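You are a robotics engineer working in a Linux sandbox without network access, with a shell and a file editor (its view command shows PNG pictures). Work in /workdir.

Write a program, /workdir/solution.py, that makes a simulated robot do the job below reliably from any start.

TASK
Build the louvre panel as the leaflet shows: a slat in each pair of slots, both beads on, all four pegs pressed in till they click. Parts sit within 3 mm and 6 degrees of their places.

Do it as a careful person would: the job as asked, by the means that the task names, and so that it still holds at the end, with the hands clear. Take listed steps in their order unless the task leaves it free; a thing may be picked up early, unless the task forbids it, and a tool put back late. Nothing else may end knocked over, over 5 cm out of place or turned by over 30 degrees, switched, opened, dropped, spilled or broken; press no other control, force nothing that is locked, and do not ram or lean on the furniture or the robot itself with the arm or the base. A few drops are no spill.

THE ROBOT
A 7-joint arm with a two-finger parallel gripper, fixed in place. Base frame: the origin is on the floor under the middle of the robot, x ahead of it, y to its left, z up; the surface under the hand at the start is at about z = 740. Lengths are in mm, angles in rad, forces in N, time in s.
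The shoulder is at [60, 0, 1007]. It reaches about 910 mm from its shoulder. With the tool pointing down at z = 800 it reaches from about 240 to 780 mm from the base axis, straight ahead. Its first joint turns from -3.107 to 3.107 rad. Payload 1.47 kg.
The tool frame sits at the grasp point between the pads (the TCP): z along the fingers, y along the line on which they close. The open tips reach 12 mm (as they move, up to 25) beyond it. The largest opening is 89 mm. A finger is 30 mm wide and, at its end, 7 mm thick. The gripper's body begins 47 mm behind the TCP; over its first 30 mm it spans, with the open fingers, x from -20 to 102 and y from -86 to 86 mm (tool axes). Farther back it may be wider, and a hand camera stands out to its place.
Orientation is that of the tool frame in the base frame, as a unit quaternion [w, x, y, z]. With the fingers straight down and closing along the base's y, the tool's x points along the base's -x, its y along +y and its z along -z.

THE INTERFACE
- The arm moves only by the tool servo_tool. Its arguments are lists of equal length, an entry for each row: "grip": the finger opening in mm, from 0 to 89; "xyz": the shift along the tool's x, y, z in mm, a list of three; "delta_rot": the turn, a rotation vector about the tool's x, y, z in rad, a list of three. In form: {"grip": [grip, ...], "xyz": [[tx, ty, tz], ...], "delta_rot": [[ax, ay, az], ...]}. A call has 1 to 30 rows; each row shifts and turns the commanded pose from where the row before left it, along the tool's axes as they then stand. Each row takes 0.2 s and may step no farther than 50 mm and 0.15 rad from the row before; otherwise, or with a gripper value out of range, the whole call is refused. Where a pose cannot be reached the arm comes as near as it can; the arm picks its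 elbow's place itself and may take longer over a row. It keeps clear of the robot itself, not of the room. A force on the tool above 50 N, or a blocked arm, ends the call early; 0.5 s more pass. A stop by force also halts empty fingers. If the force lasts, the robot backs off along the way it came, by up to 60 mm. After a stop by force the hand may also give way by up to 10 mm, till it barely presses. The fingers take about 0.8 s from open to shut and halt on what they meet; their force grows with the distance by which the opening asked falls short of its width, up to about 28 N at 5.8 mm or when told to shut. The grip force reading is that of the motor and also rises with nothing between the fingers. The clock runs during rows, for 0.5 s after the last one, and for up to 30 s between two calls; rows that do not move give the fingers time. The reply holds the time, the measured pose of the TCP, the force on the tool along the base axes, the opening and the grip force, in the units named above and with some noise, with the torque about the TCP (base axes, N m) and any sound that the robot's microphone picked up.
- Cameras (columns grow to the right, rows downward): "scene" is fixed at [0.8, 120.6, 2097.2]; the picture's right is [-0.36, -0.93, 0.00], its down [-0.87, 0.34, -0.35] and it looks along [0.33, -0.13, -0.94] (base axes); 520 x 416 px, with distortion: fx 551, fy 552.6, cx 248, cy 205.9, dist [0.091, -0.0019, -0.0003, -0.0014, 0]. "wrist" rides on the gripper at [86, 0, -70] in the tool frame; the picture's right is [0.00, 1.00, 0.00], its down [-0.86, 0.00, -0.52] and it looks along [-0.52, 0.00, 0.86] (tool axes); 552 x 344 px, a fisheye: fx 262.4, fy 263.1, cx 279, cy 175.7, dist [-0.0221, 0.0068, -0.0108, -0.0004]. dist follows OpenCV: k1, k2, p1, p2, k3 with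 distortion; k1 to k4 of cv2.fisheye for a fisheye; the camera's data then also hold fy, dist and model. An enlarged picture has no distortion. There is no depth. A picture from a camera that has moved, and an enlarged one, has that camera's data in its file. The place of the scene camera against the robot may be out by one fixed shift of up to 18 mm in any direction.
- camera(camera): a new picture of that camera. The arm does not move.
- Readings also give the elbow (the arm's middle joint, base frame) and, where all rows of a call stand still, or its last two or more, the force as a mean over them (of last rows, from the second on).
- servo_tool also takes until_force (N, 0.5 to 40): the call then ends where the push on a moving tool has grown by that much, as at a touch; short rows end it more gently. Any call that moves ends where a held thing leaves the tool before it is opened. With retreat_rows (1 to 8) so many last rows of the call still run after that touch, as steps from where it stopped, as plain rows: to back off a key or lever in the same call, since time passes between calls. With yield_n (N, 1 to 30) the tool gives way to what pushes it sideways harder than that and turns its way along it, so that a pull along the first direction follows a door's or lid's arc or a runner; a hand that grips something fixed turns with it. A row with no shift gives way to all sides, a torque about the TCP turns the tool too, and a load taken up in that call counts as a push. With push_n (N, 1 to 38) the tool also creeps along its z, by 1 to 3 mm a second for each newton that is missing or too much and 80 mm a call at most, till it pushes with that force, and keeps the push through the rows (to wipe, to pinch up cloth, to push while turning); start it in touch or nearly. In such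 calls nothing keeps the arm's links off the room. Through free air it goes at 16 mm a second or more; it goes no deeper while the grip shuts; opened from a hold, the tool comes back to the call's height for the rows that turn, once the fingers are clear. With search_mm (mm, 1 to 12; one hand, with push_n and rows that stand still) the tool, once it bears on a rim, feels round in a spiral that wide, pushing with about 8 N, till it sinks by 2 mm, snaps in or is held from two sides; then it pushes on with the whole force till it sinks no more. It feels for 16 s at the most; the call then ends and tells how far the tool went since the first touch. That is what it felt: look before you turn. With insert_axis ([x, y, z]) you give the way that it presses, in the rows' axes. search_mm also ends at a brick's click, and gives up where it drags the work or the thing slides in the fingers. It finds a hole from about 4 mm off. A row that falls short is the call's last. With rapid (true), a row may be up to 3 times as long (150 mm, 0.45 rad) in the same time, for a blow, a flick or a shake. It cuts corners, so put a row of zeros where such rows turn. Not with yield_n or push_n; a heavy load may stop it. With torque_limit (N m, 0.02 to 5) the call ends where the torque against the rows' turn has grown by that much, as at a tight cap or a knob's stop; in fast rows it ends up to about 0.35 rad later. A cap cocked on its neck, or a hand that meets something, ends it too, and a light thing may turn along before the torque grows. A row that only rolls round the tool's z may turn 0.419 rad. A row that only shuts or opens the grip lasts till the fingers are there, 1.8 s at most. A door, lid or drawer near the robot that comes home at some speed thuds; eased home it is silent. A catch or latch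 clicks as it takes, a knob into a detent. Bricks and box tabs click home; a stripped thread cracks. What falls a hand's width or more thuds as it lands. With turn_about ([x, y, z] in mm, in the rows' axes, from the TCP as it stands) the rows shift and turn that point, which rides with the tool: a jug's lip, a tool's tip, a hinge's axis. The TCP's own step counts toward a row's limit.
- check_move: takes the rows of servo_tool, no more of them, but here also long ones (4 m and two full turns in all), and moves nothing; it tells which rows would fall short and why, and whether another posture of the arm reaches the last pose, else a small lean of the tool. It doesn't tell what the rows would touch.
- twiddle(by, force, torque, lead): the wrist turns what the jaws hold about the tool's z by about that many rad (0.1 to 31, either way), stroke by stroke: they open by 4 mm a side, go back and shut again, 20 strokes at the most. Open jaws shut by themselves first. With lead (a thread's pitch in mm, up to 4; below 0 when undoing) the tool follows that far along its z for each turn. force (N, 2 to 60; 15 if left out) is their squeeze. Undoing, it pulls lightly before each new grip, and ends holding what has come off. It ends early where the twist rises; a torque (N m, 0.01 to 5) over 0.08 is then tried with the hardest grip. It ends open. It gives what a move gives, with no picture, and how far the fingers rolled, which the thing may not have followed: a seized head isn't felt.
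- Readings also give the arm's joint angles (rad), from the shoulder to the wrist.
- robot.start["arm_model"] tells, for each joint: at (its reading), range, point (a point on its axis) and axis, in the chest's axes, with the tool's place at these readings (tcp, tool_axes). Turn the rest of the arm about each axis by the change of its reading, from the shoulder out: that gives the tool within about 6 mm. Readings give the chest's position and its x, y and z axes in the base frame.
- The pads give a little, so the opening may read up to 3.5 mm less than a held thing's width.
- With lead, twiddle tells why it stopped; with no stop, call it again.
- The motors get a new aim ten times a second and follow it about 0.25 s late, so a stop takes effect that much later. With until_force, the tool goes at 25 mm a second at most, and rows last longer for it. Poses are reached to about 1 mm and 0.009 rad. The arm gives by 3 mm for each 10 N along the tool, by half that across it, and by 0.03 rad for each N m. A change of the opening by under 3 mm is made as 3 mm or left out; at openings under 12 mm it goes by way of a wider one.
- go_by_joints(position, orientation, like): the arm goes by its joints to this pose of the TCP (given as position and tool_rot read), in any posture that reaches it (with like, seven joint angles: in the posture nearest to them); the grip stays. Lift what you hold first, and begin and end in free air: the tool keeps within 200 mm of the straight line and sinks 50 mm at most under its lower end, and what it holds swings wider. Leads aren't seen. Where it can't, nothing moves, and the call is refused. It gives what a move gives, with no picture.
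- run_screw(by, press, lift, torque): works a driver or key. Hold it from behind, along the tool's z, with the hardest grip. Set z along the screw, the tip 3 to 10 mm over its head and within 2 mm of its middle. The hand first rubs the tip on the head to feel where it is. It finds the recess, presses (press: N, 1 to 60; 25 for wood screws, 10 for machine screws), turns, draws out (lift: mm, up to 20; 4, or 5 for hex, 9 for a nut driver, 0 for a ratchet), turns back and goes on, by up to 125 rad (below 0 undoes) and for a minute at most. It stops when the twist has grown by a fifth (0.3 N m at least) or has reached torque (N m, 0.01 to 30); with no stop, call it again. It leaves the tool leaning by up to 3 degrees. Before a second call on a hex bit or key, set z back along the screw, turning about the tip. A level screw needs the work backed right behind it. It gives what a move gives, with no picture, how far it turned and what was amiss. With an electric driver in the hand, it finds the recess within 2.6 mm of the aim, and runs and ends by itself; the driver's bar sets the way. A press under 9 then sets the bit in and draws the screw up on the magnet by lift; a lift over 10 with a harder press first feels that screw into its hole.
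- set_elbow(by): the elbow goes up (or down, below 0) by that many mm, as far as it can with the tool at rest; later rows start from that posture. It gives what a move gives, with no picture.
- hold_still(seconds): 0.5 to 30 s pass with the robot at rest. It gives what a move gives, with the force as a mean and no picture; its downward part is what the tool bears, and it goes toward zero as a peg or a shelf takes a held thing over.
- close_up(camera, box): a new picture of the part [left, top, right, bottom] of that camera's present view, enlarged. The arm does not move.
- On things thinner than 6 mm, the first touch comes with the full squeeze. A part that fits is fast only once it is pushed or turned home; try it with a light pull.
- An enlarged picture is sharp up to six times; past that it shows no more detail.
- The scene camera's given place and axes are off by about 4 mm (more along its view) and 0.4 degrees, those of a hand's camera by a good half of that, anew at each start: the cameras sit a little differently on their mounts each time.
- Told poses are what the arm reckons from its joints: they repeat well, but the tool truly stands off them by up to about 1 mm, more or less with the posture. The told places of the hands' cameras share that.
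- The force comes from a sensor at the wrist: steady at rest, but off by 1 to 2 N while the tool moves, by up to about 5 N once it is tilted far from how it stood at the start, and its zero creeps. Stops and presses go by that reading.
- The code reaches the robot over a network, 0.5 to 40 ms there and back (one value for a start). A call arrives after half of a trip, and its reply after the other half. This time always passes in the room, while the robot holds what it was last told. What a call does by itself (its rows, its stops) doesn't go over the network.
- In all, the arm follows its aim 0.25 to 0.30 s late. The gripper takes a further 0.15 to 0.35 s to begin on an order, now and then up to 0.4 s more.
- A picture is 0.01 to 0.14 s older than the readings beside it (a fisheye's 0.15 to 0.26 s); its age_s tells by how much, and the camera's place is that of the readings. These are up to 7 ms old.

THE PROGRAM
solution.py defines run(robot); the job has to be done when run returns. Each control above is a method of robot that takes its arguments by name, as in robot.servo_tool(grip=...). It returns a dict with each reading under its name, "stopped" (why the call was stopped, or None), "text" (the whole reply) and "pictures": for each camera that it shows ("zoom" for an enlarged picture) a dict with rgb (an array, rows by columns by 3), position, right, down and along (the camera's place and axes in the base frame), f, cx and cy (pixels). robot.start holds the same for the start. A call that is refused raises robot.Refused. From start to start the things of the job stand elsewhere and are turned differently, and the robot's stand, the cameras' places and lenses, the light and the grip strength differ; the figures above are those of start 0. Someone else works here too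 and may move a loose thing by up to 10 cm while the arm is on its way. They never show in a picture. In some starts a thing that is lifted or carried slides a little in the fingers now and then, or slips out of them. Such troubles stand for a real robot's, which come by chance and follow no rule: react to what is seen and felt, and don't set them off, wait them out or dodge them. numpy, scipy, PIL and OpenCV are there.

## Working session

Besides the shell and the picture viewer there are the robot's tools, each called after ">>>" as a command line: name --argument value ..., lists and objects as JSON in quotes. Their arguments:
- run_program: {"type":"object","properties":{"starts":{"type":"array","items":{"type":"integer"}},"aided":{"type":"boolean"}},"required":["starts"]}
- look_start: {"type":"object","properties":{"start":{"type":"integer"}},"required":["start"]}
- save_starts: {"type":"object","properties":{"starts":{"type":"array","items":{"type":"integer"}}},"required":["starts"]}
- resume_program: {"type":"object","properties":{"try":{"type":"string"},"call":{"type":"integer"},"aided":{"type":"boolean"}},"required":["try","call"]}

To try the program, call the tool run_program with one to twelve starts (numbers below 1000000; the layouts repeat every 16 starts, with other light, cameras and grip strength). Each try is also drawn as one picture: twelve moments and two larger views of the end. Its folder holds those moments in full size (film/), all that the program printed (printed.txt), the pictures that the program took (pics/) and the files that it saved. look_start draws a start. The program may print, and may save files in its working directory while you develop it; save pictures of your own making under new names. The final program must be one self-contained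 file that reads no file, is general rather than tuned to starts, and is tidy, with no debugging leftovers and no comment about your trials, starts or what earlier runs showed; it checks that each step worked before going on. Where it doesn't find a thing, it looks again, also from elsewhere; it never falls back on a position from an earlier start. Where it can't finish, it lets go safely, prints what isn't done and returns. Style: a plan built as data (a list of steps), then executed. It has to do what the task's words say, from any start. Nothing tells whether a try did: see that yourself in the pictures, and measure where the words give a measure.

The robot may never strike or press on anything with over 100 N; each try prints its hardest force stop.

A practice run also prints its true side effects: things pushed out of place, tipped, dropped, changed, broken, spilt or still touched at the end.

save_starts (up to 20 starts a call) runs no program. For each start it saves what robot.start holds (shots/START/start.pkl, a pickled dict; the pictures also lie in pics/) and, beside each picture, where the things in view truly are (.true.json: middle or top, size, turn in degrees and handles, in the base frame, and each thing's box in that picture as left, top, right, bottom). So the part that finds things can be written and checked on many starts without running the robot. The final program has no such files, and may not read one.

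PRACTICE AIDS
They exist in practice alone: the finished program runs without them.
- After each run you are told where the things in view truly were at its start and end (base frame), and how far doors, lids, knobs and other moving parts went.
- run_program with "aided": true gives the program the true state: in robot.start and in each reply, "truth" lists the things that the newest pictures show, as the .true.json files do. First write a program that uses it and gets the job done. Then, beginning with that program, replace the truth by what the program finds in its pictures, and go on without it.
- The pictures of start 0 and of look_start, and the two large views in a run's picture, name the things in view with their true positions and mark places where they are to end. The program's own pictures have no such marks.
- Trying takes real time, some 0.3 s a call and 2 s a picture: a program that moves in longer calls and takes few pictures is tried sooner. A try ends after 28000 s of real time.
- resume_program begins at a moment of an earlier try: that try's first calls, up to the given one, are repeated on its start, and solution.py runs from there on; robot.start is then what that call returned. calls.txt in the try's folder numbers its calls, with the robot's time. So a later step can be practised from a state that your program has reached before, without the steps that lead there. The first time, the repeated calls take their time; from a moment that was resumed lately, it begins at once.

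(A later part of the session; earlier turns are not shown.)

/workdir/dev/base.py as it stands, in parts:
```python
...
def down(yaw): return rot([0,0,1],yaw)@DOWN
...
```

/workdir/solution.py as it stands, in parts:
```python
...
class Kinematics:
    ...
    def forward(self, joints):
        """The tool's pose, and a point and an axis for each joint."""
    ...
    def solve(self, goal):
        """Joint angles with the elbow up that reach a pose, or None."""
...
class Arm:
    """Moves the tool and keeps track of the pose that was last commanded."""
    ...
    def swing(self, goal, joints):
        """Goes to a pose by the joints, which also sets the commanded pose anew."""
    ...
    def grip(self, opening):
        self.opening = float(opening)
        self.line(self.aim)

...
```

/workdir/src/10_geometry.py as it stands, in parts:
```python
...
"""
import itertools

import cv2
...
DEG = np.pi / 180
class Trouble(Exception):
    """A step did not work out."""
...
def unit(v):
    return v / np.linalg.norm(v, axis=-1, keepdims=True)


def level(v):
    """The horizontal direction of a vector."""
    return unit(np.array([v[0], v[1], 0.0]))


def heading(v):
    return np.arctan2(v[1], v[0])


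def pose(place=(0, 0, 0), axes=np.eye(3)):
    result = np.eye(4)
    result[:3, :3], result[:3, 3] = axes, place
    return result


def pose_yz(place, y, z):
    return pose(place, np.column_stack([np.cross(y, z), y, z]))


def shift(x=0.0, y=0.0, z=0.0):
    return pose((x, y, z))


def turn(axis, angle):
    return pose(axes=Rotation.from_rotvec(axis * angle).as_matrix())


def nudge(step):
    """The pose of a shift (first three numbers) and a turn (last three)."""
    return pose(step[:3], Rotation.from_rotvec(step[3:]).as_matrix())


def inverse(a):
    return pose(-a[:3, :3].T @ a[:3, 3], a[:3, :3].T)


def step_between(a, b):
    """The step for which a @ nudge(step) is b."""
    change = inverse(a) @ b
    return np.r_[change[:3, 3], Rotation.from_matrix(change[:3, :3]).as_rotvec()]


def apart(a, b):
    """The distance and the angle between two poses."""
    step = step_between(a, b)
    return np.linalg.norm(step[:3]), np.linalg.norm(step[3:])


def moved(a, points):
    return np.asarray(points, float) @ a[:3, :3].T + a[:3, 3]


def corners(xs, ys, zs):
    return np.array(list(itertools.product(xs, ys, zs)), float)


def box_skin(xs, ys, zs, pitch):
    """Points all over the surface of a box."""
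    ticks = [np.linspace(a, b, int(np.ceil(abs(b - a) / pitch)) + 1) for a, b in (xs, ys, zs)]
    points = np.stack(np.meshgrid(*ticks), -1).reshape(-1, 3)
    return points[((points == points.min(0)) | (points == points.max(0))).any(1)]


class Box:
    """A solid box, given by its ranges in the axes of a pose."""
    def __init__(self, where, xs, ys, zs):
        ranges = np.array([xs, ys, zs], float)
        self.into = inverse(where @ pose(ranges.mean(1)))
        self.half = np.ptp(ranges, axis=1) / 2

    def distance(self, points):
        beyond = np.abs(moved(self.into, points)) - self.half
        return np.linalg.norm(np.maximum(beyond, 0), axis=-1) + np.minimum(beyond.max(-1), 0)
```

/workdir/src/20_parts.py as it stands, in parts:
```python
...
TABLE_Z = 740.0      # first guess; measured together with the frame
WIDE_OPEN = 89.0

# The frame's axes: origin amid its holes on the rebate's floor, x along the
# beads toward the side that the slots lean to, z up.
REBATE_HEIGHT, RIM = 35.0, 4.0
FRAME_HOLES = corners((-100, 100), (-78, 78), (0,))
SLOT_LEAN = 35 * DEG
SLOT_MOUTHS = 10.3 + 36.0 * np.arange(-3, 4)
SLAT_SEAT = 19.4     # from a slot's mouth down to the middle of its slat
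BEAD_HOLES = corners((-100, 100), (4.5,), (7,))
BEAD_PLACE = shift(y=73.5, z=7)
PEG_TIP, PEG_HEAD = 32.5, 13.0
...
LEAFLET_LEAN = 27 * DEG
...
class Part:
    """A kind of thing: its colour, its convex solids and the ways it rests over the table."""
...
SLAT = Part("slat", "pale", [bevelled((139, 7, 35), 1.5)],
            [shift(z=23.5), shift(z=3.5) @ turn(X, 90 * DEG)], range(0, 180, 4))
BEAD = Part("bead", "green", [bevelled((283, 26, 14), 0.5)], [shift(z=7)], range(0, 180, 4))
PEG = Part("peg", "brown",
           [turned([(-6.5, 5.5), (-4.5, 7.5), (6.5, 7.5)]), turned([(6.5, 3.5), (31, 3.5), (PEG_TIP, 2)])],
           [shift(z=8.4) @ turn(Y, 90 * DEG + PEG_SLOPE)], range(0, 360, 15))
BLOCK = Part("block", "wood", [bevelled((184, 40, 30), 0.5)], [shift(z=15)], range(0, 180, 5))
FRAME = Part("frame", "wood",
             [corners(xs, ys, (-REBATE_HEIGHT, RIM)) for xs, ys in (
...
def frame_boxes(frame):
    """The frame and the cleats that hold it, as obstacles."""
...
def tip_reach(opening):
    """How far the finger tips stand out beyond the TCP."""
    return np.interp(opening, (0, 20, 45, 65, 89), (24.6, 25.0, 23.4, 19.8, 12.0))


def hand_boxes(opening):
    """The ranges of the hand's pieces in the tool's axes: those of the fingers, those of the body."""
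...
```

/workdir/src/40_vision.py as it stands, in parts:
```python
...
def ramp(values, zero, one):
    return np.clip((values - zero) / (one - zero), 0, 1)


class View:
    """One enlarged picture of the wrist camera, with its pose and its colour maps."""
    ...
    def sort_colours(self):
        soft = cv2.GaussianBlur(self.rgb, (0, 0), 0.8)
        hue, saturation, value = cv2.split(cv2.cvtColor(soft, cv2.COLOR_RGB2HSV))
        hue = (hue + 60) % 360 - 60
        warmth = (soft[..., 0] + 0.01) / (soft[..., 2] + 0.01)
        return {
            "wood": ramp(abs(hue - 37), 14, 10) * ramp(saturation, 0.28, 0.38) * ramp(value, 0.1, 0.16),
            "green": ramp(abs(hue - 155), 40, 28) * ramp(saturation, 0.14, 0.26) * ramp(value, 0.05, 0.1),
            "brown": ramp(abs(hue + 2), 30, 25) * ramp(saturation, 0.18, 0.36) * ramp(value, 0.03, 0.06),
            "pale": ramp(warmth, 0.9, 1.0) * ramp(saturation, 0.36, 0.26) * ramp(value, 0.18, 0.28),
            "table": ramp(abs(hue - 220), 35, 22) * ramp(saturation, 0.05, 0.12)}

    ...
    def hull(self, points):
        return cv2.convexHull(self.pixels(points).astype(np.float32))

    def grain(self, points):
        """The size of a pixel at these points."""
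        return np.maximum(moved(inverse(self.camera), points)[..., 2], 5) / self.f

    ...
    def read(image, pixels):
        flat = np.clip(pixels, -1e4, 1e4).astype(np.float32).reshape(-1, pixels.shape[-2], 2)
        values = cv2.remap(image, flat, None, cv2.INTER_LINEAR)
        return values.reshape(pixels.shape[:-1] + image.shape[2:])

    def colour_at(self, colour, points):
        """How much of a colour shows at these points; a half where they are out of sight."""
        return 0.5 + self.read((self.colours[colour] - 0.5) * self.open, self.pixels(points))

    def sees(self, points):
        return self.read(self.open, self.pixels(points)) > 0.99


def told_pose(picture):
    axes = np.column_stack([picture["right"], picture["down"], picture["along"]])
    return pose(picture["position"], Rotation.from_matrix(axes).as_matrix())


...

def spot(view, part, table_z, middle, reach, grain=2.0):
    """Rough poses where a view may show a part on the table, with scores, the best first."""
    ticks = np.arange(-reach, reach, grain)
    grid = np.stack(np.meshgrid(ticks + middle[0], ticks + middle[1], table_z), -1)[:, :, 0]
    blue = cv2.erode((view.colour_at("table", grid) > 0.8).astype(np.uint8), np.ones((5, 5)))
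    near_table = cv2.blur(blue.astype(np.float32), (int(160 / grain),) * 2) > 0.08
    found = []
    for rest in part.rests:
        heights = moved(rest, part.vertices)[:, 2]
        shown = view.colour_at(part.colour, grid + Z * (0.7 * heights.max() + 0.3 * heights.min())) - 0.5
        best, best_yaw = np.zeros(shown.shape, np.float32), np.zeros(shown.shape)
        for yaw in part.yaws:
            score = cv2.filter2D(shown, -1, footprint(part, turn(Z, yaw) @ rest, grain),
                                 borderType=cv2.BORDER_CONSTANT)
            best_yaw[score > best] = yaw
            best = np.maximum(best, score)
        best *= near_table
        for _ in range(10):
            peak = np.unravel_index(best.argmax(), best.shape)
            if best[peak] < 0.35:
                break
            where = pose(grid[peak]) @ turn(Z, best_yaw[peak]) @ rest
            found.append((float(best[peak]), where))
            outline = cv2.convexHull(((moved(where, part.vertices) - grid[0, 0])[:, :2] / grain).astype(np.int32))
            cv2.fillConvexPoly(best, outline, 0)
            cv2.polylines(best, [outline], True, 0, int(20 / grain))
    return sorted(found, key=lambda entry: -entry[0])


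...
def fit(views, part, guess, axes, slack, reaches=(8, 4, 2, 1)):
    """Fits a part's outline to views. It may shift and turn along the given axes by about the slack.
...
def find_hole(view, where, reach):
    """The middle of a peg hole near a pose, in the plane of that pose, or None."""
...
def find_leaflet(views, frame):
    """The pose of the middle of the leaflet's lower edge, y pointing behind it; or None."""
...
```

View /workdir/tmp/a.png

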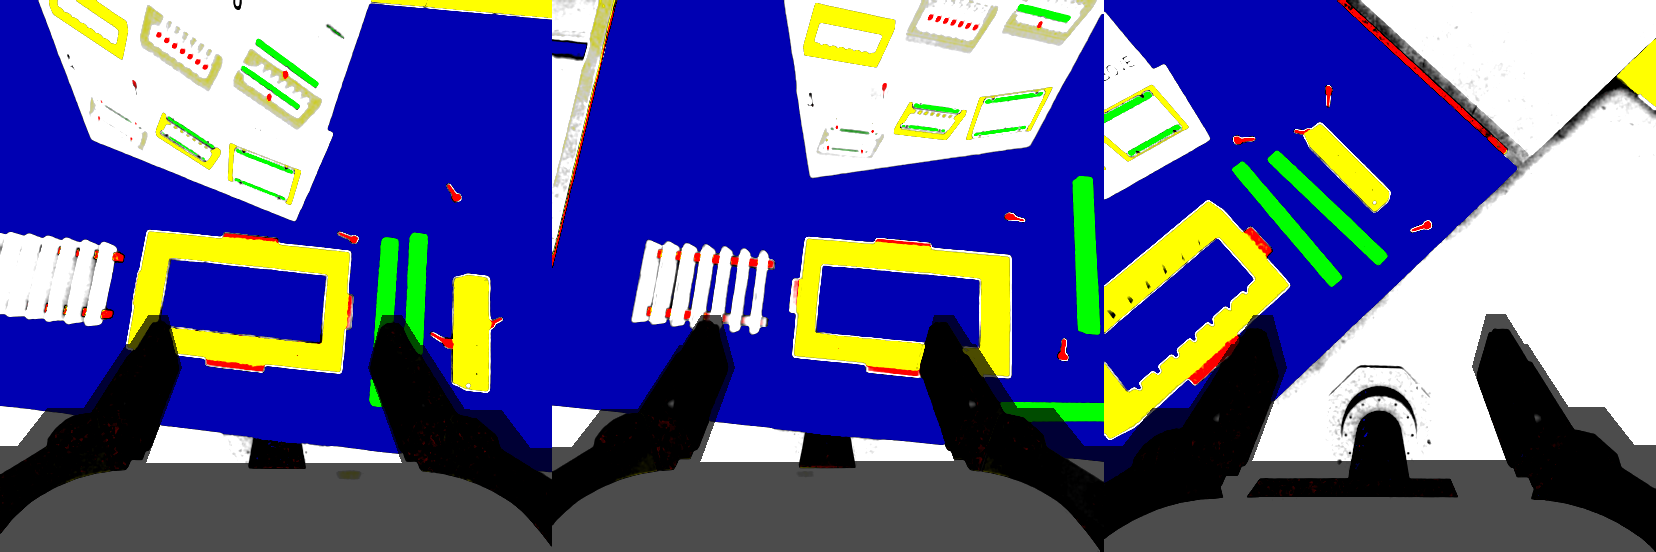

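```bash
cd /workdir && python3 - <<'E'
s=open('src/40_vision.py').read()
s=s.replace('''        return {
            "wood"''','''        pale = ramp(warmth, 0.9, 1.0) * ramp(saturation, 0.36, 0.26) * ramp(value, 0.18, 0.28)
        return {
            "wood"''')
s=s.replace('''"pale": ramp(warmth, 0.9, 1.0) * ramp(saturation, 0.36, 0.26) * ramp(value, 0.18, 0.28),''','''"pale": cv2.morphologyEx(pale, cv2.MORPH_OPEN, np.ones((3, 3))),''')
s=s.replace('''def spot(view, part, table_z, middle, reach, grain=2.0):
    """Rough poses where a view may show a part on the table, with scores, the best first."""
    ticks = np.arange(-reach, reach, grain)
    grid = np.stack(np.meshgrid(ticks + middle[0], ticks + middle[1], table_z), -1)[:, :, 0]
    blue = cv2.erode((view.colour_at("table", grid) > 0.8).astype(np.uint8), np.ones((5, 5)))
    near_table = cv2.blur(blue.astype(np.float32), (int(160 / grain),) * 2) > 0.08
    found = []
    for rest in part.rests:
        heights = moved(rest, part.vertices)[:, 2]
        shown = view.colour_at(part.colour, grid + Z * (0.7 * heights.max() + 0.3 * heights.min())) - 0.5
''','''def unexplained(view, colour, known):
    """A view's map of a colour, but only on the table and beside the known solids."""
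    blue = cv2.erode((view.colours["table"] * view.open > 0.8).astype(np.uint8), np.ones((15, 15)))
    mask = np.zeros(blue.shape, np.float32)
    if blue.any():
        top = cv2.convexHull(cv2.findNonZero(blue))
        cv2.fillConvexPoly(mask, top, 1)
        cv2.polylines(mask, [top], True, 1, 11)
    for solid in known:
        cv2.fillConvexPoly(mask, np.clip(view.hull(solid), -2e4, 2e4).astype(np.int32), 0)
    return view.colours[colour] * mask


def spot(view, part, middle, reach, known=(), grain=2.0):
    """Rough poses where a view may show a part around a point of the table, with scores, the best first."""
    ticks = np.arange(-reach, reach, grain)
    grid = np.stack(np.meshgrid(ticks, ticks, 0.0), -1)[:, :, 0] + middle
    colour = (unexplained(view, part.colour, known) - 0.5) * view.open
    found = []
    for rest in part.rests:
        heights = moved(rest, part.vertices)[:, 2]
        shown = view.read(colour, view.pixels(grid + Z * (0.7 * heights.max() + 0.3 * heights.min())))
        if shown.max() < 0.3:
            continue
''')
s=s.replace('''        best *= near_table
''','')
open('src/40_vision.py','w').write(s)
E
cat > src/50_bench.py <<'E'
# ----------------------------------------------- what is known of the table

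class Eye:
    """The wrist camera: how it sits on the hand, and its colour cast."""

    WIDE = (79, 76, 479, 276)
    MEDIUM = (129, 86, 429, 246)

    def __init__(self, robot, arm):
        self.robot, self.arm = robot, arm
        self.lens = robot.start["pictures"]["wrist"]
        self.mount = inverse(arm.at) @ told_pose(self.lens)
        self.correction, self.balance, self.count = np.eye(4), np.ones(3), 1

    def picture(self, box):
        self.arm.rest()
        picture = self.robot.close_up(camera="wrist", box=[int(edge) for edge in box])["pictures"]["zoom"]
        self.count += 1
        mount = inverse(self.arm.at) @ told_pose(picture)
        self.mount = self.mount @ nudge(step_between(self.mount, mount) / self.count)
        return picture

    def view(self, box):
        return View(self.picture(box), self, self.arm.width)

    def view_of(self, points):
        """A view that is enlarged to hold these points, as far as the camera sees them."""
        local = moved(inverse(self.arm.at @ self.mount @ self.correction), points)
        off_axis = np.arccos(unit(local)[:, 2:])
        pixels = unit(local[:, :2]) * off_axis * self.lens["f"] + [self.lens["cx"], self.lens["cy"]]
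        low = np.clip(pixels.min(0) - 20, [90, 0], [400, 270])
        high = np.clip(pixels.max(0) + 20, low + 60, [470, 340])
        return self.view([*low, *high])

    def tool_for(self, target, yaw, pitch, distance):
        """The tool's pose for looking at a point; the pitch is that of the view from straight down."""
        camera = pose(target) @ turn(Z, yaw) @ turn(Y, -pitch) @ pose_yz(Z * distance, -X, -Z)
        return camera @ inverse(self.mount)


class Thing:
    """A part at a pose. The grade tells how well it was seen."""

    def __init__(self, part, where, grade=1.0):
        self.part, self.where, self.grade = part, where, grade
        self.place = moved(where, part.vertices).mean(0)
        self.sure = grade > 0.5

    def solids(self, margin=0.0):
        return [moved(self.where, corners(*(ranges + [-margin, margin]))) for ranges in self.part.ranges]

    def core(self):
        """Points along the thing's middle line."""
        low, high = self.part.vertices.min(0), self.part.vertices.max(0)
        along = np.eye(3)[(high - low).argmax()]
        return moved(self.where, np.linspace((low + 3) * along, (high - 3) * along, 15))

    def overlaps(self, other):
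        return min(box.distance(other.core()).min() for box in self.part.boxes(self.where)) < 0


def measure(view, part, guess, axes, slack, reaches=(8, 4, 2, 1)):
    """A part as a view shows it near a guess. A bead's holes tell how far along it lies."""
    where, agreeing, in_sight = fit([view], part, guess, axes, slack, reaches)
    if part is BEAD:
        holes = [(place, find_hole(view, where @ pose(place), 25)) for place in BEAD_HOLES]
        holes = [(place, hole) for place, hole in holes if hole is not None]
        if not holes:
            return Thing(part, where, 0.3 * agreeing)
        place, hole = min(holes, key=lambda pair: np.linalg.norm(pair[1] - view.camera[:3, 3]))
        along, across, _ = moved(inverse(where), hole)
        where = where @ shift(x=along - place[0]) @ turn(Z, np.pi * (across < 0))
    return Thing(part, where, agreeing * min(1, in_sight / 0.25))


class Bench:
    """The table with all that is known to be on it."""

    def __init__(self):
        self.table_z = TABLE_Z
        self.frame = self.leaflet = None
        self.loose, self.combs, self.built = [], [], {}

    def on_table(self, point):
        return np.array([point[0], point[1], self.table_z])

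    def obstacles(self, without=None):
        boxes = [Box(shift(z=self.table_z), (-2000, 2000), (-2000, 2000), (-500, 0))]
        if self.frame is not None:
            boxes += frame_boxes(self.frame)
        if self.leaflet is not None:
            boxes.append(Box(self.leaflet @ turn(X, -LEAFLET_LEAN), (-225, 225), (-8, 170), (0, 305)))
        for thing in self.loose + self.combs + list(self.built.values()):
            if thing.sure and thing is not without:
                boxes += thing.part.boxes(thing.where)
        return boxes

    def lookalikes(self, part):
        """Known solids that show in a part's colour."""
        solids = [solid for thing in self.built.values() if thing.part is part for solid in thing.solids(2)]
        if self.leaflet is not None:
            sheet = moved(turn(X, -LEAFLET_LEAN), corners((-222, 222), (-6,), (-6, 310)))
            solids.append(moved(self.leaflet, np.vstack([sheet, corners((-222, 222), (205,), (0,))])))
        if part is BLOCK:
            solids += Thing(FRAME, self.frame).solids(4)
        if part is PEG:
            solids += [moved(inverse(box.into), corners(*np.outer(box.half + 1, (-1, 1))))
                       for box in frame_boxes(self.frame) if box.half[2] < 10]
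            solids += [solid for comb in self.combs for solid in comb.solids(2)]
        return solids

    def take_stock(self, view, middle, reach):
        """Brings the list of loose things up to date around a point; gives those that the view shows."""
        self.loose = [thing for thing in self.loose
                      if view.colour_at("table", thing.core()).mean() < 0.65]
        seen = []
        for part in (BLOCK, SLAT, BEAD, PEG):
            things = [measure(view, part, where, np.eye(3), (10, 10, 0, 0, 0, 0.3))
                      for _, where in spot(view, part, self.on_table(middle), reach, self.lookalikes(part))]
            for thing in sorted(things, key=lambda thing: -thing.grade):
                thing.sure = thing.grade > 0.62 and view.sees(thing.core()).mean() > 0.7
                if not any(other.part is part and other.overlaps(thing) for other in seen):
                    seen.append(thing)
                    self.enter(thing)
        return seen

    def enter(self, thing):
        same = [old for old in self.loose if old.part is thing.part and old.overlaps(thing)]
        if thing.sure or not any(old.sure for old in same):
            self.loose = [old for old in self.loose if old not in same] + [thing]
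        if thing.sure and thing.part is SLAT and abs(thing.where[2, 2]) > 0.9:
            self.combs = [comb for comb in self.combs if apart(comb.where, thing.where)[0] > 16]
            self.combs.append(Thing(COMB, thing.where))

    def forget(self, thing):
        self.loose = [other for other in self.loose if other is not thing]


E
python3 - <<'E'
s=open('/workdir/src/20_parts.py').read()
s=s.replace('''FRAME = Part(''','''COMB = Part("rack", "brown",  # the piece of the rack around one slat
            [corners(xs, (-17, 17), (-23.5, -1)) for xs in ((-58, -42), (42, 58))], [], [])
FRAME = Part(''')
open('/workdir/src/20_parts.py','w').write(s)
E
cat > src/60_worker.py <<'E'
# ------------------------------------------------------ moving and handling

def pinch(point, closing, tilt, width, on_pad=(0.0, 0.0)):
    """The tool's pose for a pinch from above, tilted about the closing line to raise the camera.

    The point comes to lie on the pads at on_pad: so far along the tool's x and so far behind the tips.
    """
    upright = pose_yz(point, level(closing), -Z)
    return upright @ turn(Y, tilt) @ shift(-on_pad[0], 0, on_pad[1] - tip_reach(width))


def raised(where, height):
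    return shift(z=height) @ where


class Grasp:
    """A way to take a thing: the tool's pose, the width between the pads and the opening before."""

    def __init__(self, tool, width, opening):
        self.tool, self.width, self.opening = tool, width, opening


class Worker:
    """Looks, travels, takes things and lays them down."""

    def __init__(self, robot):
        self.arm = Arm(robot)
        self.eye = Eye(robot, self.arm)
        self.bench = Bench()
        self.solve = self.arm.kinematics.solve
        self.held = None  # a Thing in the tool's axes
        self.held_width = 0.0

    # Keeping clear.

    def gap(self, tools, opening, obstacles, load=None):
        """The least distance of the hand and its load from the obstacles, over several poses."""
        skin = hand_skin(round(opening))
        if load:
            skin = np.vstack([skin, moved(load.where, load.part.skin)])
        least = np.inf
        for tool in tools:
            points = moved(tool, skin)
            for box in obstacles:
                near = points[points[:, 2] < box.top + 40]
                if len(near) and box.distance(tool[:3, 3]) < 350:
                    least = min(least, box.distance(near).min())
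        return least

    def arm_is_clear(self, joints, obstacles):
        _, points, _ = self.arm.kinematics.forward(joints)
        links = np.vstack([np.linspace(points[3], points[5], 6), points[6]])
        return min(box.distance(links).min() for box in obstacles) > 85

    def can_reach(self, *tools):
        postures = (self.solve(tool) for tool in tools)
        obstacles = self.bench.obstacles()
        return all(joints is not None and self.arm_is_clear(joints, obstacles) for joints in postures)

    def swing_is_clear(self, first, last):
        anything = Box(shift(z=self.bench.table_z), (-2000, 2000), (-2000, 2000), (0, 41))
        obstacles = self.bench.obstacles() + [anything]
        way = np.linspace(first, last, 3 + int(np.abs(last - first).max() / 0.12))
        tools = [self.arm.kinematics.forward(joints)[0] for joints in way]
        return (self.gap(tools, self.arm.width, obstacles, self.held) > 10
                and all(self.arm_is_clear(joints, obstacles[:-1]) for joints in way))

    def over(self, tool, height):
        """A pose that much higher, drawn toward the robot where the arm is too short."""
        inward = level(self.arm.kinematics.shoulder - tool[:3, 3])
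        for pull in (0, 0.2, 0.5):
            higher = pose(height * (Z + pull * inward)) @ tool
            joints = self.solve(higher)
            if joints is not None:
                return higher, joints
        return None, None

    def travel(self, goal):
        """Goes to a pose in free air: up as far as needed, across by the joints, and down."""
        arm = self.arm
        for rise, fall in sorted(itertools.product((0, 20, 45, 90, 160, 260), repeat=2), key=sum):
            start, first = self.over(arm.aim, rise) if rise else (arm.aim, arm.joints)
            end, last = self.over(goal, fall)
            if first is None or last is None or not self.swing_is_clear(first, last):
                continue
            if rise:
                self.go(start)
            if not arm.swing(end, last):
                self.check_load()
                self.go(end)
            if fall:
                self.go(goal)
            return
        raise Trouble("no clear way to the next pose")

    def go(self, goal, step=15.0):
        """A straight move through free air."""
        went = self.arm.line(goal, step)
        self.check_load()
        if not went or apart(self.arm.at, goal)[0] > 4:
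            self.arm.aim = self.arm.at
            raise Trouble("a move fell short")

    def check_load(self):
        if self.held and self.arm.width < self.held_width - 3:
            name, self.held = self.held.part.name, None
            raise Trouble(f"the {name} left the fingers")

    # Looking.

    def look_at(self, target, distance, angles):
        """Brings the camera over a point, at the first (yaw, pitch) that the arm can take."""
        if self.arm.opening != WIDE_OPEN and not self.held:
            self.arm.grip(WIDE_OPEN)
        for yaw, pitch in angles:
            tool = self.eye.tool_for(target, yaw, pitch * DEG, distance)
            if self.can_reach(tool) and self.gap([tool], WIDE_OPEN, self.bench.obstacles()) > 15:
                self.travel(tool)
                return True
        return False

    def bearing(self, point):
        return heading(point - self.arm.kinematics.shoulder)

    def look_over(self, point, yaw=0.0):
        """Takes stock around a point from close above."""
        yaws = self.bearing(point) + yaw + np.array([0, 50, -50, 100, -100]) * DEG
        if not self.look_at(point, 290, [(yaw, pitch) for pitch in (-5, -20, 12, 28) for yaw in yaws]):
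            return []
        return self.bench.take_stock(self.eye.view(Eye.MEDIUM), point, 230)

    def overview(self, bearing, reach):
        """A wide picture from high up, and the point of the table at its middle."""
        target = self.bench.on_table(moved(pose(self.arm.kinematics.shoulder) @ turn(Z, bearing), X * reach))
        if not self.look_at(target, 470, [(bearing, pitch) for pitch in (0, 12, -12, 25)]):
            raise Trouble("no place to look from")
        return self.eye.picture(Eye.WIDE), target

    def sightings(self, part):
        """Yields loose things of a kind, each just seen from close by; looks around when they run out."""
        middle = self.bearing(self.bench.frame[:3, 3])
        for yaw, reach in ((0, None), (50, 500), (-50, 620), (90, 420)):
            for side in (0, -45, 45, -80, 80) if reach else (None,):
                if reach:
                    picture, target = self.overview(middle + side * DEG, reach)
                    self.bench.take_stock(View(picture, self.eye, self.arm.width), target, 480)
                clues = [thing for thing in self.bench.loose if thing.part is part]
                for clue in sorted(clues, key=lambda thing: -thing.grade)[:5]:
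                    seen = self.look_over(clue.place, yaw * DEG)
                    self.bench.forget(clue)
                    near = [thing for thing in seen if thing.part is part and thing.sure]
                    yield from sorted(near, key=lambda thing: np.linalg.norm(thing.place - clue.place))

    # Handling.

    def choose(self, thing, grasps):
        """The first grasp that is in reach and has room, or else the roomiest."""
        table, *others = self.bench.obstacles(without=thing)
        tight = []
        for grasp in grasps:
            way = [raised(grasp.tool, height) for height in (0, 12, 25, HOVER)]
            room = self.gap(way, grasp.opening, others)
            if room > 0.7 and self.gap(way[:1], grasp.width, [table]) > 0.3 and self.can_reach(way[0], way[-1]):
                if room > 3:
                    return grasp
                tight.append((room, grasp))
        return max(tight, key=lambda pair: pair[0])[1] if tight else None

    def take(self, thing, grasp):
        """Goes over a thing, sees that it is still there, grips it and lifts it."""
        arm, part = self.arm, thing.part
        hold = inverse(grasp.tool) @ thing.where
        arm.grip(grasp.opening + 20)
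        self.travel(raised(grasp.tool, HOVER))
        view = self.eye.view_of(moved(thing.where, part.skin))
        now = measure(view, part, thing.where, np.eye(3), (2, 2, 0, 0, 0, 0.04), (4, 2, 1))
        self.bench.forget(thing)
        if not now.sure or apart(now.where, thing.where)[0] > 4 or apart(now.where, thing.where)[1] > 0.2:
            self.bench.enter(Thing(part, thing.where, 0.5))
            raise Trouble(f"the {part.name} is no longer where it was")
        tool = now.where @ inverse(hold)
        arm.opening = grasp.opening
        self.go(raised(tool, HOVER - 5), step=1)
        if not arm.line(tool, step=4, touch=5) and apart(arm.at, tool)[0] > 2.5:
            raise Trouble(f"the fingers met something over the {part.name}")
        arm.grip(0)
        if not -4 < arm.width - grasp.width < 2:
            arm.grip(grasp.opening)
            raise Trouble(f"the fingers missed the {part.name}")
        self.held, self.held_width = Thing(part, hold), arm.width
        self.go(raised(arm.aim, HOVER), step=6)

    def check_hold(self):
        """Measures how the held part sits between the pads; gives how far it has slid."""
        part, hold = self.held.part, self.held.where
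        view = self.eye.view_of(moved(self.arm.at @ hold, part.skin))
        self.check_load()
        slack = (5, 0.3, 3, 0.003, 0.1, 0.003)
        now = measure(view, part, view.tool @ hold, view.tool[:3, :3], slack, (6, 3, 1.5, 0.8))
        if not now.sure:
            raise Trouble(f"the {part.name} cannot be made out in the fingers")
        self.held = Thing(part, inverse(view.tool) @ now.where)
        return np.abs(moved(self.held.where, part.vertices) - moved(hold, part.vertices)).max()

    def tool_at(self, where):
        """The tool's pose that puts the held part at a pose."""
        return where @ inverse(self.held.where)

    def bring(self, where):
        """Carries the held part to a pose in free air, as it sits in the fingers on arrival."""
        self.travel(self.tool_at(raised(where, 25)))
        self.check_hold()
        self.go(self.tool_at(where), step=6)

    def let_go(self, opening, away):
        self.held = None
        self.arm.grip(opening)
        self.go(pose(away) @ self.arm.aim, step=8)

    def lay(self, where):
        """Lays the held part down at a pose on the table."""
        part = self.held.part
        self.bring(raised(where, 12))
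        self.arm.line(self.tool_at(where), step=1.5, touch=3)
        self.let_go(self.held_width + 12, Z * HOVER)
        self.bench.enter(Thing(part, where, 2.0))


E
python3 - <<'E'
s=open('/workdir/src/10_geometry.py').read()
s=s.replace('''        self.half = np.ptp(ranges, axis=1) / 2
''','''        self.half = np.ptp(ranges, axis=1) / 2
        self.top = moved(where, corners(*ranges))[:, 2].max()
''').replace('import itertools\n','import functools\nimport itertools\n')
open('/workdir/src/10_geometry.py','w').write(s)
s=open('/workdir/src/20_parts.py').read()
s=s.replace('''WIDE_OPEN = 89.0
''','''WIDE_OPEN = 89.0
HOVER = 50.0         # height over a grasp for the last look
''')
s+='''@functools.lru_cache(maxsize=None)
def hand_skin(opening):
    fingers, body = hand_boxes(opening)
    return np.vstack([box_skin(*ranges, 6) for ranges in fingers] + [box_skin(*ranges, 18) for ranges in body])


'''
open('/workdir/src/20_parts.py','w').write(s)
E
cat > src/70_steps.py <<'E'
# ------------------------------------------------------- finding the frame

def find_frame(worker):
    """Looks over the table till the frame shows; gives its rough pose and the pictures."""
    shots, best = [], (0.0, None)
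    for reach, bearings in ((500, (45, 0, -45)), (600, (-85, -20, 20, 85))):
        for bearing in bearings:
            shots.append(worker.overview(bearing * DEG, reach))
            picture, target = shots[-1]
            found = spot(View(picture, worker.eye, WIDE_OPEN), FRAME, target, 480)
            best = max([best] + found, key=lambda entry: entry[0])
        if best[0] > 0.65:
            return best[1], shots
    raise Trouble("the frame is not to be seen")


def calibrate(worker, frame):
    """Sees the frame's holes from several sides, and so finds the frame and the camera's true seat."""
    eye, sights, views = worker.eye, [], []
    outward = heading(frame[:3, 1] * np.sign(frame[:3, 1] @ frame[:3, 3]))
    for yaw, pitch in ((-85, -22), (0, -5), (0, -38), (85, -22), (40, -10), (-40, -10)):
        if len(views) >= 4 and len(sights) >= 12:
            break
        yaw = outward + yaw * DEG
        target = moved(pose(frame[:3, 3]) @ turn(Z, yaw), -25 * X)
        if worker.look_at(target, 270, [(yaw, pitch + change) for change in (0, 12, -12)]):
            views.append(eye.view(Eye.MEDIUM))
            holes = [(place, find_hole(views[-1], frame @ pose(place), 13)) for place in FRAME_HOLES]
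            sights += [(views[-1], place, views[-1].pixels(hole)) for place, hole in holes if hole is not None]
    if len(sights) < 8:
        raise Trouble("the frame's holes are not to be seen")

    def unpacked(x):
        return nudge(x[:6] * np.repeat([2.5, 0.004], 3)), frame @ nudge(np.r_[x[6:9], 0, 0, x[9] / 100])

    def misses(x):
        correction, where = unpacked(x)
        return np.concatenate([
            (view.pixels(moved(where, place), view.told @ correction) - pixel) * view.grain(moved(where, place))
            for view, place, pixel in sights] + [0.1 * x[:6]])

    result = least_squares(misses, np.zeros(10), loss="soft_l1", f_scale=0.3)
    if np.median(np.abs(result.fun)) > 0.4:
        raise Trouble("the views of the frame do not agree")
    eye.correction, frame = unpacked(result.x)
    return frame, views


def median_colour(views, points):
    return np.median(np.vstack([view.read(view.rgb, view.pixels(points))[view.sees(points)] for view in views]), 0)


def survey(worker):
    """Finds the frame, the way that its slots lean, the leaflet and the loose parts."""
    eye, bench = worker.eye, worker.bench
    worker.go(raised(worker.arm.aim, max(1.0, TABLE_Z + 350 - worker.arm.aim[2, 3])), step=30)
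    rough, shots = find_frame(worker)
    views = [View(picture, eye, WIDE_OPEN) for picture, _ in shots]
    cast = median_colour(views, moved(rough, corners(range(-90, 91, 6), range(-24, 25, 6), (-REBATE_HEIGHT,))))
    eye.balance = eye.balance * TABLE_TINT * cast[1] / cast
    bench.leaflet = find_leaflet([View(picture, eye, WIDE_OPEN) for picture, _ in shots], rough)
    frame, views = calibrate(worker, rough)
    shadows = corners(SLOT_MOUTHS - 3.5, (-67, -65, 65, 67), (0,))
    bench.frame = min((frame, frame @ turn(Z, np.pi)),
                      key=lambda where: median_colour(views, moved(where, shadows)).sum())
    bench.table_z = frame[2, 3] - REBATE_HEIGHT
    for picture, target in shots:
        bench.take_stock(View(picture, eye, WIDE_OPEN), target, 480)


# -------------------------------------------------------------------- slats

def slat_grasps(where):
    """Pinches on the faces of a standing slat, at its upper edge."""
    for tilt, along, side in itertools.product((0, 10, 20), (0, 20, -20), (1, -1)):
        depth = 11 + 8 * np.sin(tilt * DEG)
        yield Grasp(pinch(moved(where, X * along) + Z * 17.5, side * where[:3, 1], tilt * DEG, 7, (0, depth)), 7, 18)


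def fetch(worker, part, grasps_of, fits):
    """Takes up a loose part by a grasp whose hold fits what is to be done with it."""
    for thing in worker.sightings(part):
        grasps = (grasp for grasp in grasps_of(thing.where) if fits(inverse(grasp.tool) @ thing.where))
        grasp = worker.choose(thing, grasps)
        if grasp:
            return worker.take(thing, grasp)
    raise Trouble(f"no {part.name} is to be had")


def fit_slat(worker, slot):
    arm, bench = worker.arm, worker.bench
    seat = bench.frame @ shift(x=SLOT_MOUTHS[slot]) @ turn(Y, SLOT_LEAN) @ shift(z=-SLAT_SEAT)
    seats = [seat @ turn(Z, yaw * DEG) for yaw in (90, -90)]

    def seat_for(hold):
        def outward(seat):
            return (seat @ inverse(hold))[:3, 0] @ level(bench.frame[:3, 3])
        return next((seat for seat in sorted(seats, key=outward, reverse=True)
                     if worker.can_reach(seat @ inverse(hold), seat @ shift(z=70) @ inverse(hold))), None)

    if not worker.held:
        fetch(worker, SLAT, lambda where: (g for g in slat_grasps(where) if g.tool[:3, 0] @ level(where[:3, 3]) > -0.2),
              lambda hold: seat_for(hold) is not None)
    seat = seat_for(worker.held.where)
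    worker.bring(seat @ shift(z=48))
    for along, across in ((0, 0), (0, 0), (1, 0), (-1, 0), (0, 1), (0, -1)):
        line = seat @ shift(along, across)
        worker.check_hold()
        worker.go(worker.tool_at(line @ shift(z=43)), step=3)
        if arm.line(worker.tool_at(line @ shift(z=27)), step=1.5, touch=6):
            break
        worker.go(worker.tool_at(seat @ shift(z=48)), step=4)
    else:
        raise Trouble("the slat does not enter its slots")
    short = next(z for z in np.arange(-1.5, 28) if worker.gap(
        [worker.tool_at(line @ shift(z=z))], 13, frame_boxes(bench.frame)) > 0.8)
    arm.line(worker.tool_at(line @ shift(z=short)), step=2.5, touch=10)
    worker.let_go(13, seat[:3, 2] * 50)
    view = worker.eye.view_of(moved(seat, SLAT.skin))
    now = measure(view, SLAT, seat, seat[:3, :3], (0.5, 0.5, 10, 0, 0.05, 0.005))
    bench.built["slat", slot] = Thing(SLAT, seat)


# -------------------------------------------------------------------- beads

def bead_grasps(where):
    """Pinches across a bead; the camera is to see one of its holes."""
    for tilt, along, side in itertools.product((0, 15, 30), (25, 45, 10, 65, -10, -40), (1, -1)):
        upright = pinch(where[:3, 3], side * where[:3, 1], 0, 26)
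        point = where[:3, 3] + upright[:3, 0] * along + Z * (15.5 * np.sin(tilt * DEG) - 1)
        yield Grasp(pinch(point, side * where[:3, 1], tilt * DEG, 26), 26, 36)


def fit_bead(worker, side):
    arm, bench = worker.arm, worker.bench
    seat = bench.frame @ turn(Z, np.pi * side) @ BEAD_PLACE
    if not worker.held:
        fetch(worker, BEAD, bead_grasps,
              lambda hold: worker.can_reach(seat @ inverse(hold), raised(seat, 60) @ inverse(hold)))
    worker.bring(raised(seat, 14))
    for along, inward in ((0, 0.5), (0.7, 1), (-0.7, 1), (1.4, 1), (-1.4, 1)):
        line = seat @ shift(along, -inward)
        worker.check_hold()
        worker.go(worker.tool_at(raised(line, 8)), step=2)
        arm.line(worker.tool_at(raised(line, -2)), step=0.8, touch=3)
        if (arm.at @ worker.held.where)[2, 3] - seat[2, 3] < 1.2:
            break
        worker.go(worker.tool_at(raised(seat, 14)), step=4)
    else:
        raise Trouble("the bead does not drop into its rebate")
    worker.check_hold()
    worker.let_go(36, Z * HOVER)
    bench.built["bead", side] = Thing(BEAD, seat)
    worker.look_at(seat[:3, 3], 250, [(worker.bearing(seat[:3, 3]), pitch) for pitch in (-10, -25, 10)])
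    view = worker.eye.view(Eye.MEDIUM)
    for place in BEAD_HOLES:
        hole = find_hole(view, seat @ pose(place), 6)
        print('bead hole', None if hole is None else moved(inverse(seat), hole) - place)


# --------------------------------------------------------------------- pegs

def peg_pinch(point, closing, tilt, width, height):
    """A pinch with the pads' lower corner just off the table."""
    along = -11 * np.sign(tilt) * min(1, abs(tilt) / (30 * DEG))
    depth = (height - 0.8 - (15.5 - abs(along)) * abs(np.sin(tilt))) / np.cos(tilt)
    return pinch(point, closing, tilt, width, (along, depth))


def peg_grasps(where):
    """Pinches on a lying peg's head from behind, so that its shank stands out past the tips."""
    for tilt in (50, 45, 40):
        yield Grasp(peg_pinch(where[:3, 3], np.cross(where[:3, 2], Z), tilt * DEG, 15, 8.4), 15, 25)


def peg_shifting_grasps(where):
    """Any pinch, across or end to end, that serves to lay a peg elsewhere."""
    across, middle = np.cross(where[:3, 2], Z), moved(where, Z * 13)
    for tilt, side in itertools.product((0, 20, -20, 35, 50, -35), (1, -1)):
        yield Grasp(peg_pinch(where[:3, 3], side * across, tilt * DEG, 15, 8.4), 15, 25)
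    for tilt, side in itertools.product((0, 20, 35), (1, -1)):
        tool = peg_pinch(middle, side * where[:3, 2], tilt * DEG, 39, 6.4)
        for aside in (0, 11, -11) if tilt == 0 else (0,):
            yield Grasp(tool @ shift(x=aside), 39, 49)


def set_peg(worker, index):
    arm, bench = worker.arm, worker.bench
    home = bench.frame @ pose(FRAME_HOLES[index]) @ shift(z=14 + PEG_HEAD / 2) @ turn(X, np.pi)
    for thing in [] if worker.held else worker.sightings(PEG):
        grasp = worker.choose(thing, peg_grasps(thing.where))
        if grasp:
            worker.take(thing, grasp)
            break
    options = []
    for yaw in range(0, 360, 20):
        seat = home @ turn(Z, yaw * DEG)
        tools = [worker.tool_at(raised(seat, h)) for h in (20, 70)]
        if worker.can_reach(*tools) and worker.gap(tools, 25, bench.obstacles()) > 2:
            joints = worker.solve(tools[0])
            options.append((abs(joints[6]) + abs(joints[4]) + abs(joints[3] - 2), yaw))
    seat = home @ turn(Z, min(options)[1] * DEG)
    worker.bring(raised(seat, 36))
    worker.check_hold()
    short = next(z for z in np.arange(8, 28) if worker.gap([worker.tool_at(raised(seat, z))], 25, bench.obstacles()) > 1)
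    worker.go(worker.tool_at(raised(seat, 30)), step=2)
    arm.line(worker.tool_at(raised(seat, short)), step=1, touch=4)
    print('peg in', short, (arm.at @ worker.held.where)[2, 3] - seat[2, 3])
    worker.let_go(25, Z * HOVER)
    view = worker.eye.view_of(moved(seat, PEG.skin))
    measure(view, PEG, raised(seat, 4), np.eye(3), (0.5, 0.5, 8, 0.01, 0.01, 0))
    bench.built["peg", index] = Thing(PEG, seat)


def press_peg(worker, index):
    arm, bench = worker.arm, worker.bench
    top = moved(bench.frame, FRAME_HOLES[index] + Z * (14 + PEG_HEAD))
    tool = pinch(top, np.cross(top - arm.kinematics.shoulder, Z), 0, 0)
    arm.grip(0)
    worker.travel(raised(tool, 30))
    arm.line(raised(tool, -2), step=2, touch=3)
    print('peg top', arm.at[2, 3] - tool[2, 3])
    for depth in (3, 6, 9, 11):
        arm.line(raised(tool, -depth), step=1)
        print('press', depth, arm.at[2, 3] - tool[2, 3], arm.force, 'click' in arm.told)
        if 'click' in arm.told:
            break
    worker.go(raised(tool, HOVER), step=8)


# --------------------------------------------------------------------- plan

PLAN = ([(survey,)] + [(fit_slat, slot) for slot in range(7)] + [(fit_bead, side) for side in range(2)]
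        + [(step, hole) for hole in range(4) for step in (set_peg, press_peg)])


def run(robot):
    worker = Worker(robot)
    for step, *arguments in PLAN:
        for _ in range(2):
            try:
                print('==', step.__name__, arguments)
                step(worker, *arguments)
                break
            except Trouble as trouble:
                print('TROUBLE', trouble)
        else:
            return
E
cat > dev/debug.py <<'E'

# ---- dev only
import pickle, traceback, time, os
np.set_printoptions(precision=2, suppress=True, linewidth=200)
_LOG=open('log.txt','w'); _VIEWS=[]; _N=[0]; _TRUTH=[None]
def print(*a):
    _LOG.write(f'[{_N[0]}] '+' '.join(' '.join(str(x).split()) for x in a)+'\n'); _LOG.flush()
class _Spy:
    def __init__(s,robot): s._r=robot; s.start=robot.start; s.Refused=robot.Refused
    def __getattr__(s,name):
        def call(**kw):
            try: r=getattr(s._r,name)(**kw)
            except s.Refused as e: print('  REFUSED',name,e); raise
            _N[0]+=1
            extra={k:v for k,v in r.items() if k not in('text','time_s','position','tool_rot','wrist_force','moment','width','gripper_force','joint angles','elbow',"joints allow a turn about the tool's z of",'chest position','chest axes','truth','pictures','stopped')}
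            if name=='close_up': _TRUTH[0]=r.get('truth'); r['pictures']['zoom']['call']=_N[0]; r['pictures']['zoom']['truth']=r.get('truth')
            else: print('  .',name[:5],'t',r.get('time_s'),r.get('position'),'F',r.get('wrist_force'),'w',r.get('width'),'touch' if 'until_force' in kw else '',(r['stopped'] or '')[:110],extra or '', 'q='+str(r.get('joint angles')) if name=='go_by_joints' else '')
            return r
        return call
_vinit=View.__init__
def _vi(s,picture,eye,opening):
    _vinit(s,picture,eye,opening); s.call=picture.get('call'); s.rec=dict(picture=dict(picture,rgb=cv2.imencode('.jpg',picture['rgb'],[cv2.IMWRITE_JPEG_QUALITY,97,cv2.IMWRITE_JPEG_SAMPLING_FACTOR,cv2.IMWRITE_JPEG_SAMPLING_FACTOR_444])[1]),mount=eye.mount,correction=eye.correction,balance=eye.balance,opening=opening,fits=[]); _VIEWS.append(s.rec)
View.__init__=_vi
_measure=measure
def measure(view,part,guess,axes,slack,*a):
    t=_measure(view,part,guess,axes,slack,*a); who=traceback.extract_stack()[-2].name
    view.rec['fits'].append((who,part.name,guess,axes,slack,a,t.where,t.grade))
    if who not in('<listcomp>','take_stock','<genexpr>'):
        d=axes.T@(t.where[:3,3]-guess[:3,3]); rv=axes.T@Rotation.from_matrix(t.where[:3,:3]@guess[:3,:3].T).as_rotvec()/DEG
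        print(' measure',who,part.name,'grade %.2f'%t.grade,d,rv)
    return t
_stock=Bench.take_stock
def _ts(s,view,*a):
    t0=time.time(); seen=_stock(s,view,*a)
    print(' stock',view.call,'%.1fs'%(time.time()-t0),[f'{t.part.name}{"" if t.sure else "?"} {t.place.round().astype(int)} {t.grade:.2f}' for t in seen]); return seen
Bench.take_stock=_ts
_W=[]; _winit=Worker.__init__
def _wi(s,robot): _winit(s,robot); _W.append(s)
Worker.__init__=_wi
_run=run
def run(robot):
    try: _run(_Spy(robot))
    except Exception: _LOG.write(traceback.format_exc())
    finally:
        b=_W[0].bench; print('frame',b.frame is not None and (b.frame[:3,3],heading(b.frame[:,0])/DEG),'cpu',time.process_time())
        pickle.dump(dict(views=_VIEWS,frame=b.frame,leaflet=b.leaflet),open('views.pkl','wb')); _LOG.close()
E
cat > build.sh <<'E'
#!/bin/bash
# ./build.sh [dev files...]  -> solution.py
cd /workdir; cat src/*.py "$@" > solution.py; python3 -c "import ast;ast.parse(open('solution.py').read())"
E
chmod +x build.sh; sed -i 's/^WIDE_OPEN = 89.0/TABLE_TINT = np.array([0.88, 1.0, 1.2])\nWIDE_OPEN = 89.0/' src/20_parts.py; ./build.sh dev/debug.py
```

```text
(no output)
```

>>> run_program --starts '[8]' --aided true

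```text
start 8: the program ran to its end; ended at 49 s after 44 calls; force stops 0; side effects: none; picture: runs/008_start8/film.png
truly, at the start (base frame, mm): louvre slat middle [505.0, 408.0, 763.0], turned -91.0 degrees; louvre slat middle [504.0, 376.0, 763.0], turned -91.0 degrees; louvre slat middle [503.0, 344.0, 763.0], turned -91.0 degrees; louvre slat middle [502.0, 312.0, 763.0], turned -91.0 degrees; louvre slat middle [502.0, 280.0, 763.0], turned -91.0 degrees; louvre slat middle [501.0, 248.0, 763.0], turned -91.0 degrees; louvre slat middle [500.0, 216.0, 763.0], turned -91.0 degrees; louvre bead middle [503.0, -248.0, 747.0], turned -178.0 degrees; louvre bead middle [663.0, -332.0, 747.0], turned 176.0 degrees; bead peg middle [326.0, -308.0, 746.0], turned -167.0 degrees; bead peg middle [379.0, -308.0, 746.0], turned 67.0 degrees; bead peg middle [478.0, -321.0, 746.0], turned -133.0 degrees; bead peg middle [617.0, -145.0, 746.0], turned -29.0 degrees
truly, at the end (base frame, mm): louvre slat middle [505.0, 408.0, 763.0], turned -91.0 degrees; louvre slat middle [504.0, 376.0, 763.0], turned -91.0 degrees; louvre slat middle [503.0, 344.0, 763.0], turned -91.0 degrees; louvre slat middle [502.0, 312.0, 763.0], turned -91.0 degrees; louvre slat middle [502.0, 280.0, 763.0], turned -91.0 degrees; louvre slat middle [501.0, 248.0, 763.0], turned -91.0 degrees; louvre slat middle [500.0, 216.0, 763.0], turned -91.0 degrees; louvre bead middle [503.0, -248.0, 747.0], turned -178.0 degrees; louvre bead middle [663.0, -332.0, 747.0], turned 176.0 degrees; bead peg middle [326.0, -308.0, 746.0], turned -167.0 degrees; bead peg middle [379.0, -308.0, 746.0], turned 67.0 degrees; bead peg middle [478.0, -321.0, 746.0], turned -133.0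 degrees; bead peg middle [617.0, -145.0, 746.0], turned -29.0 degrees
```

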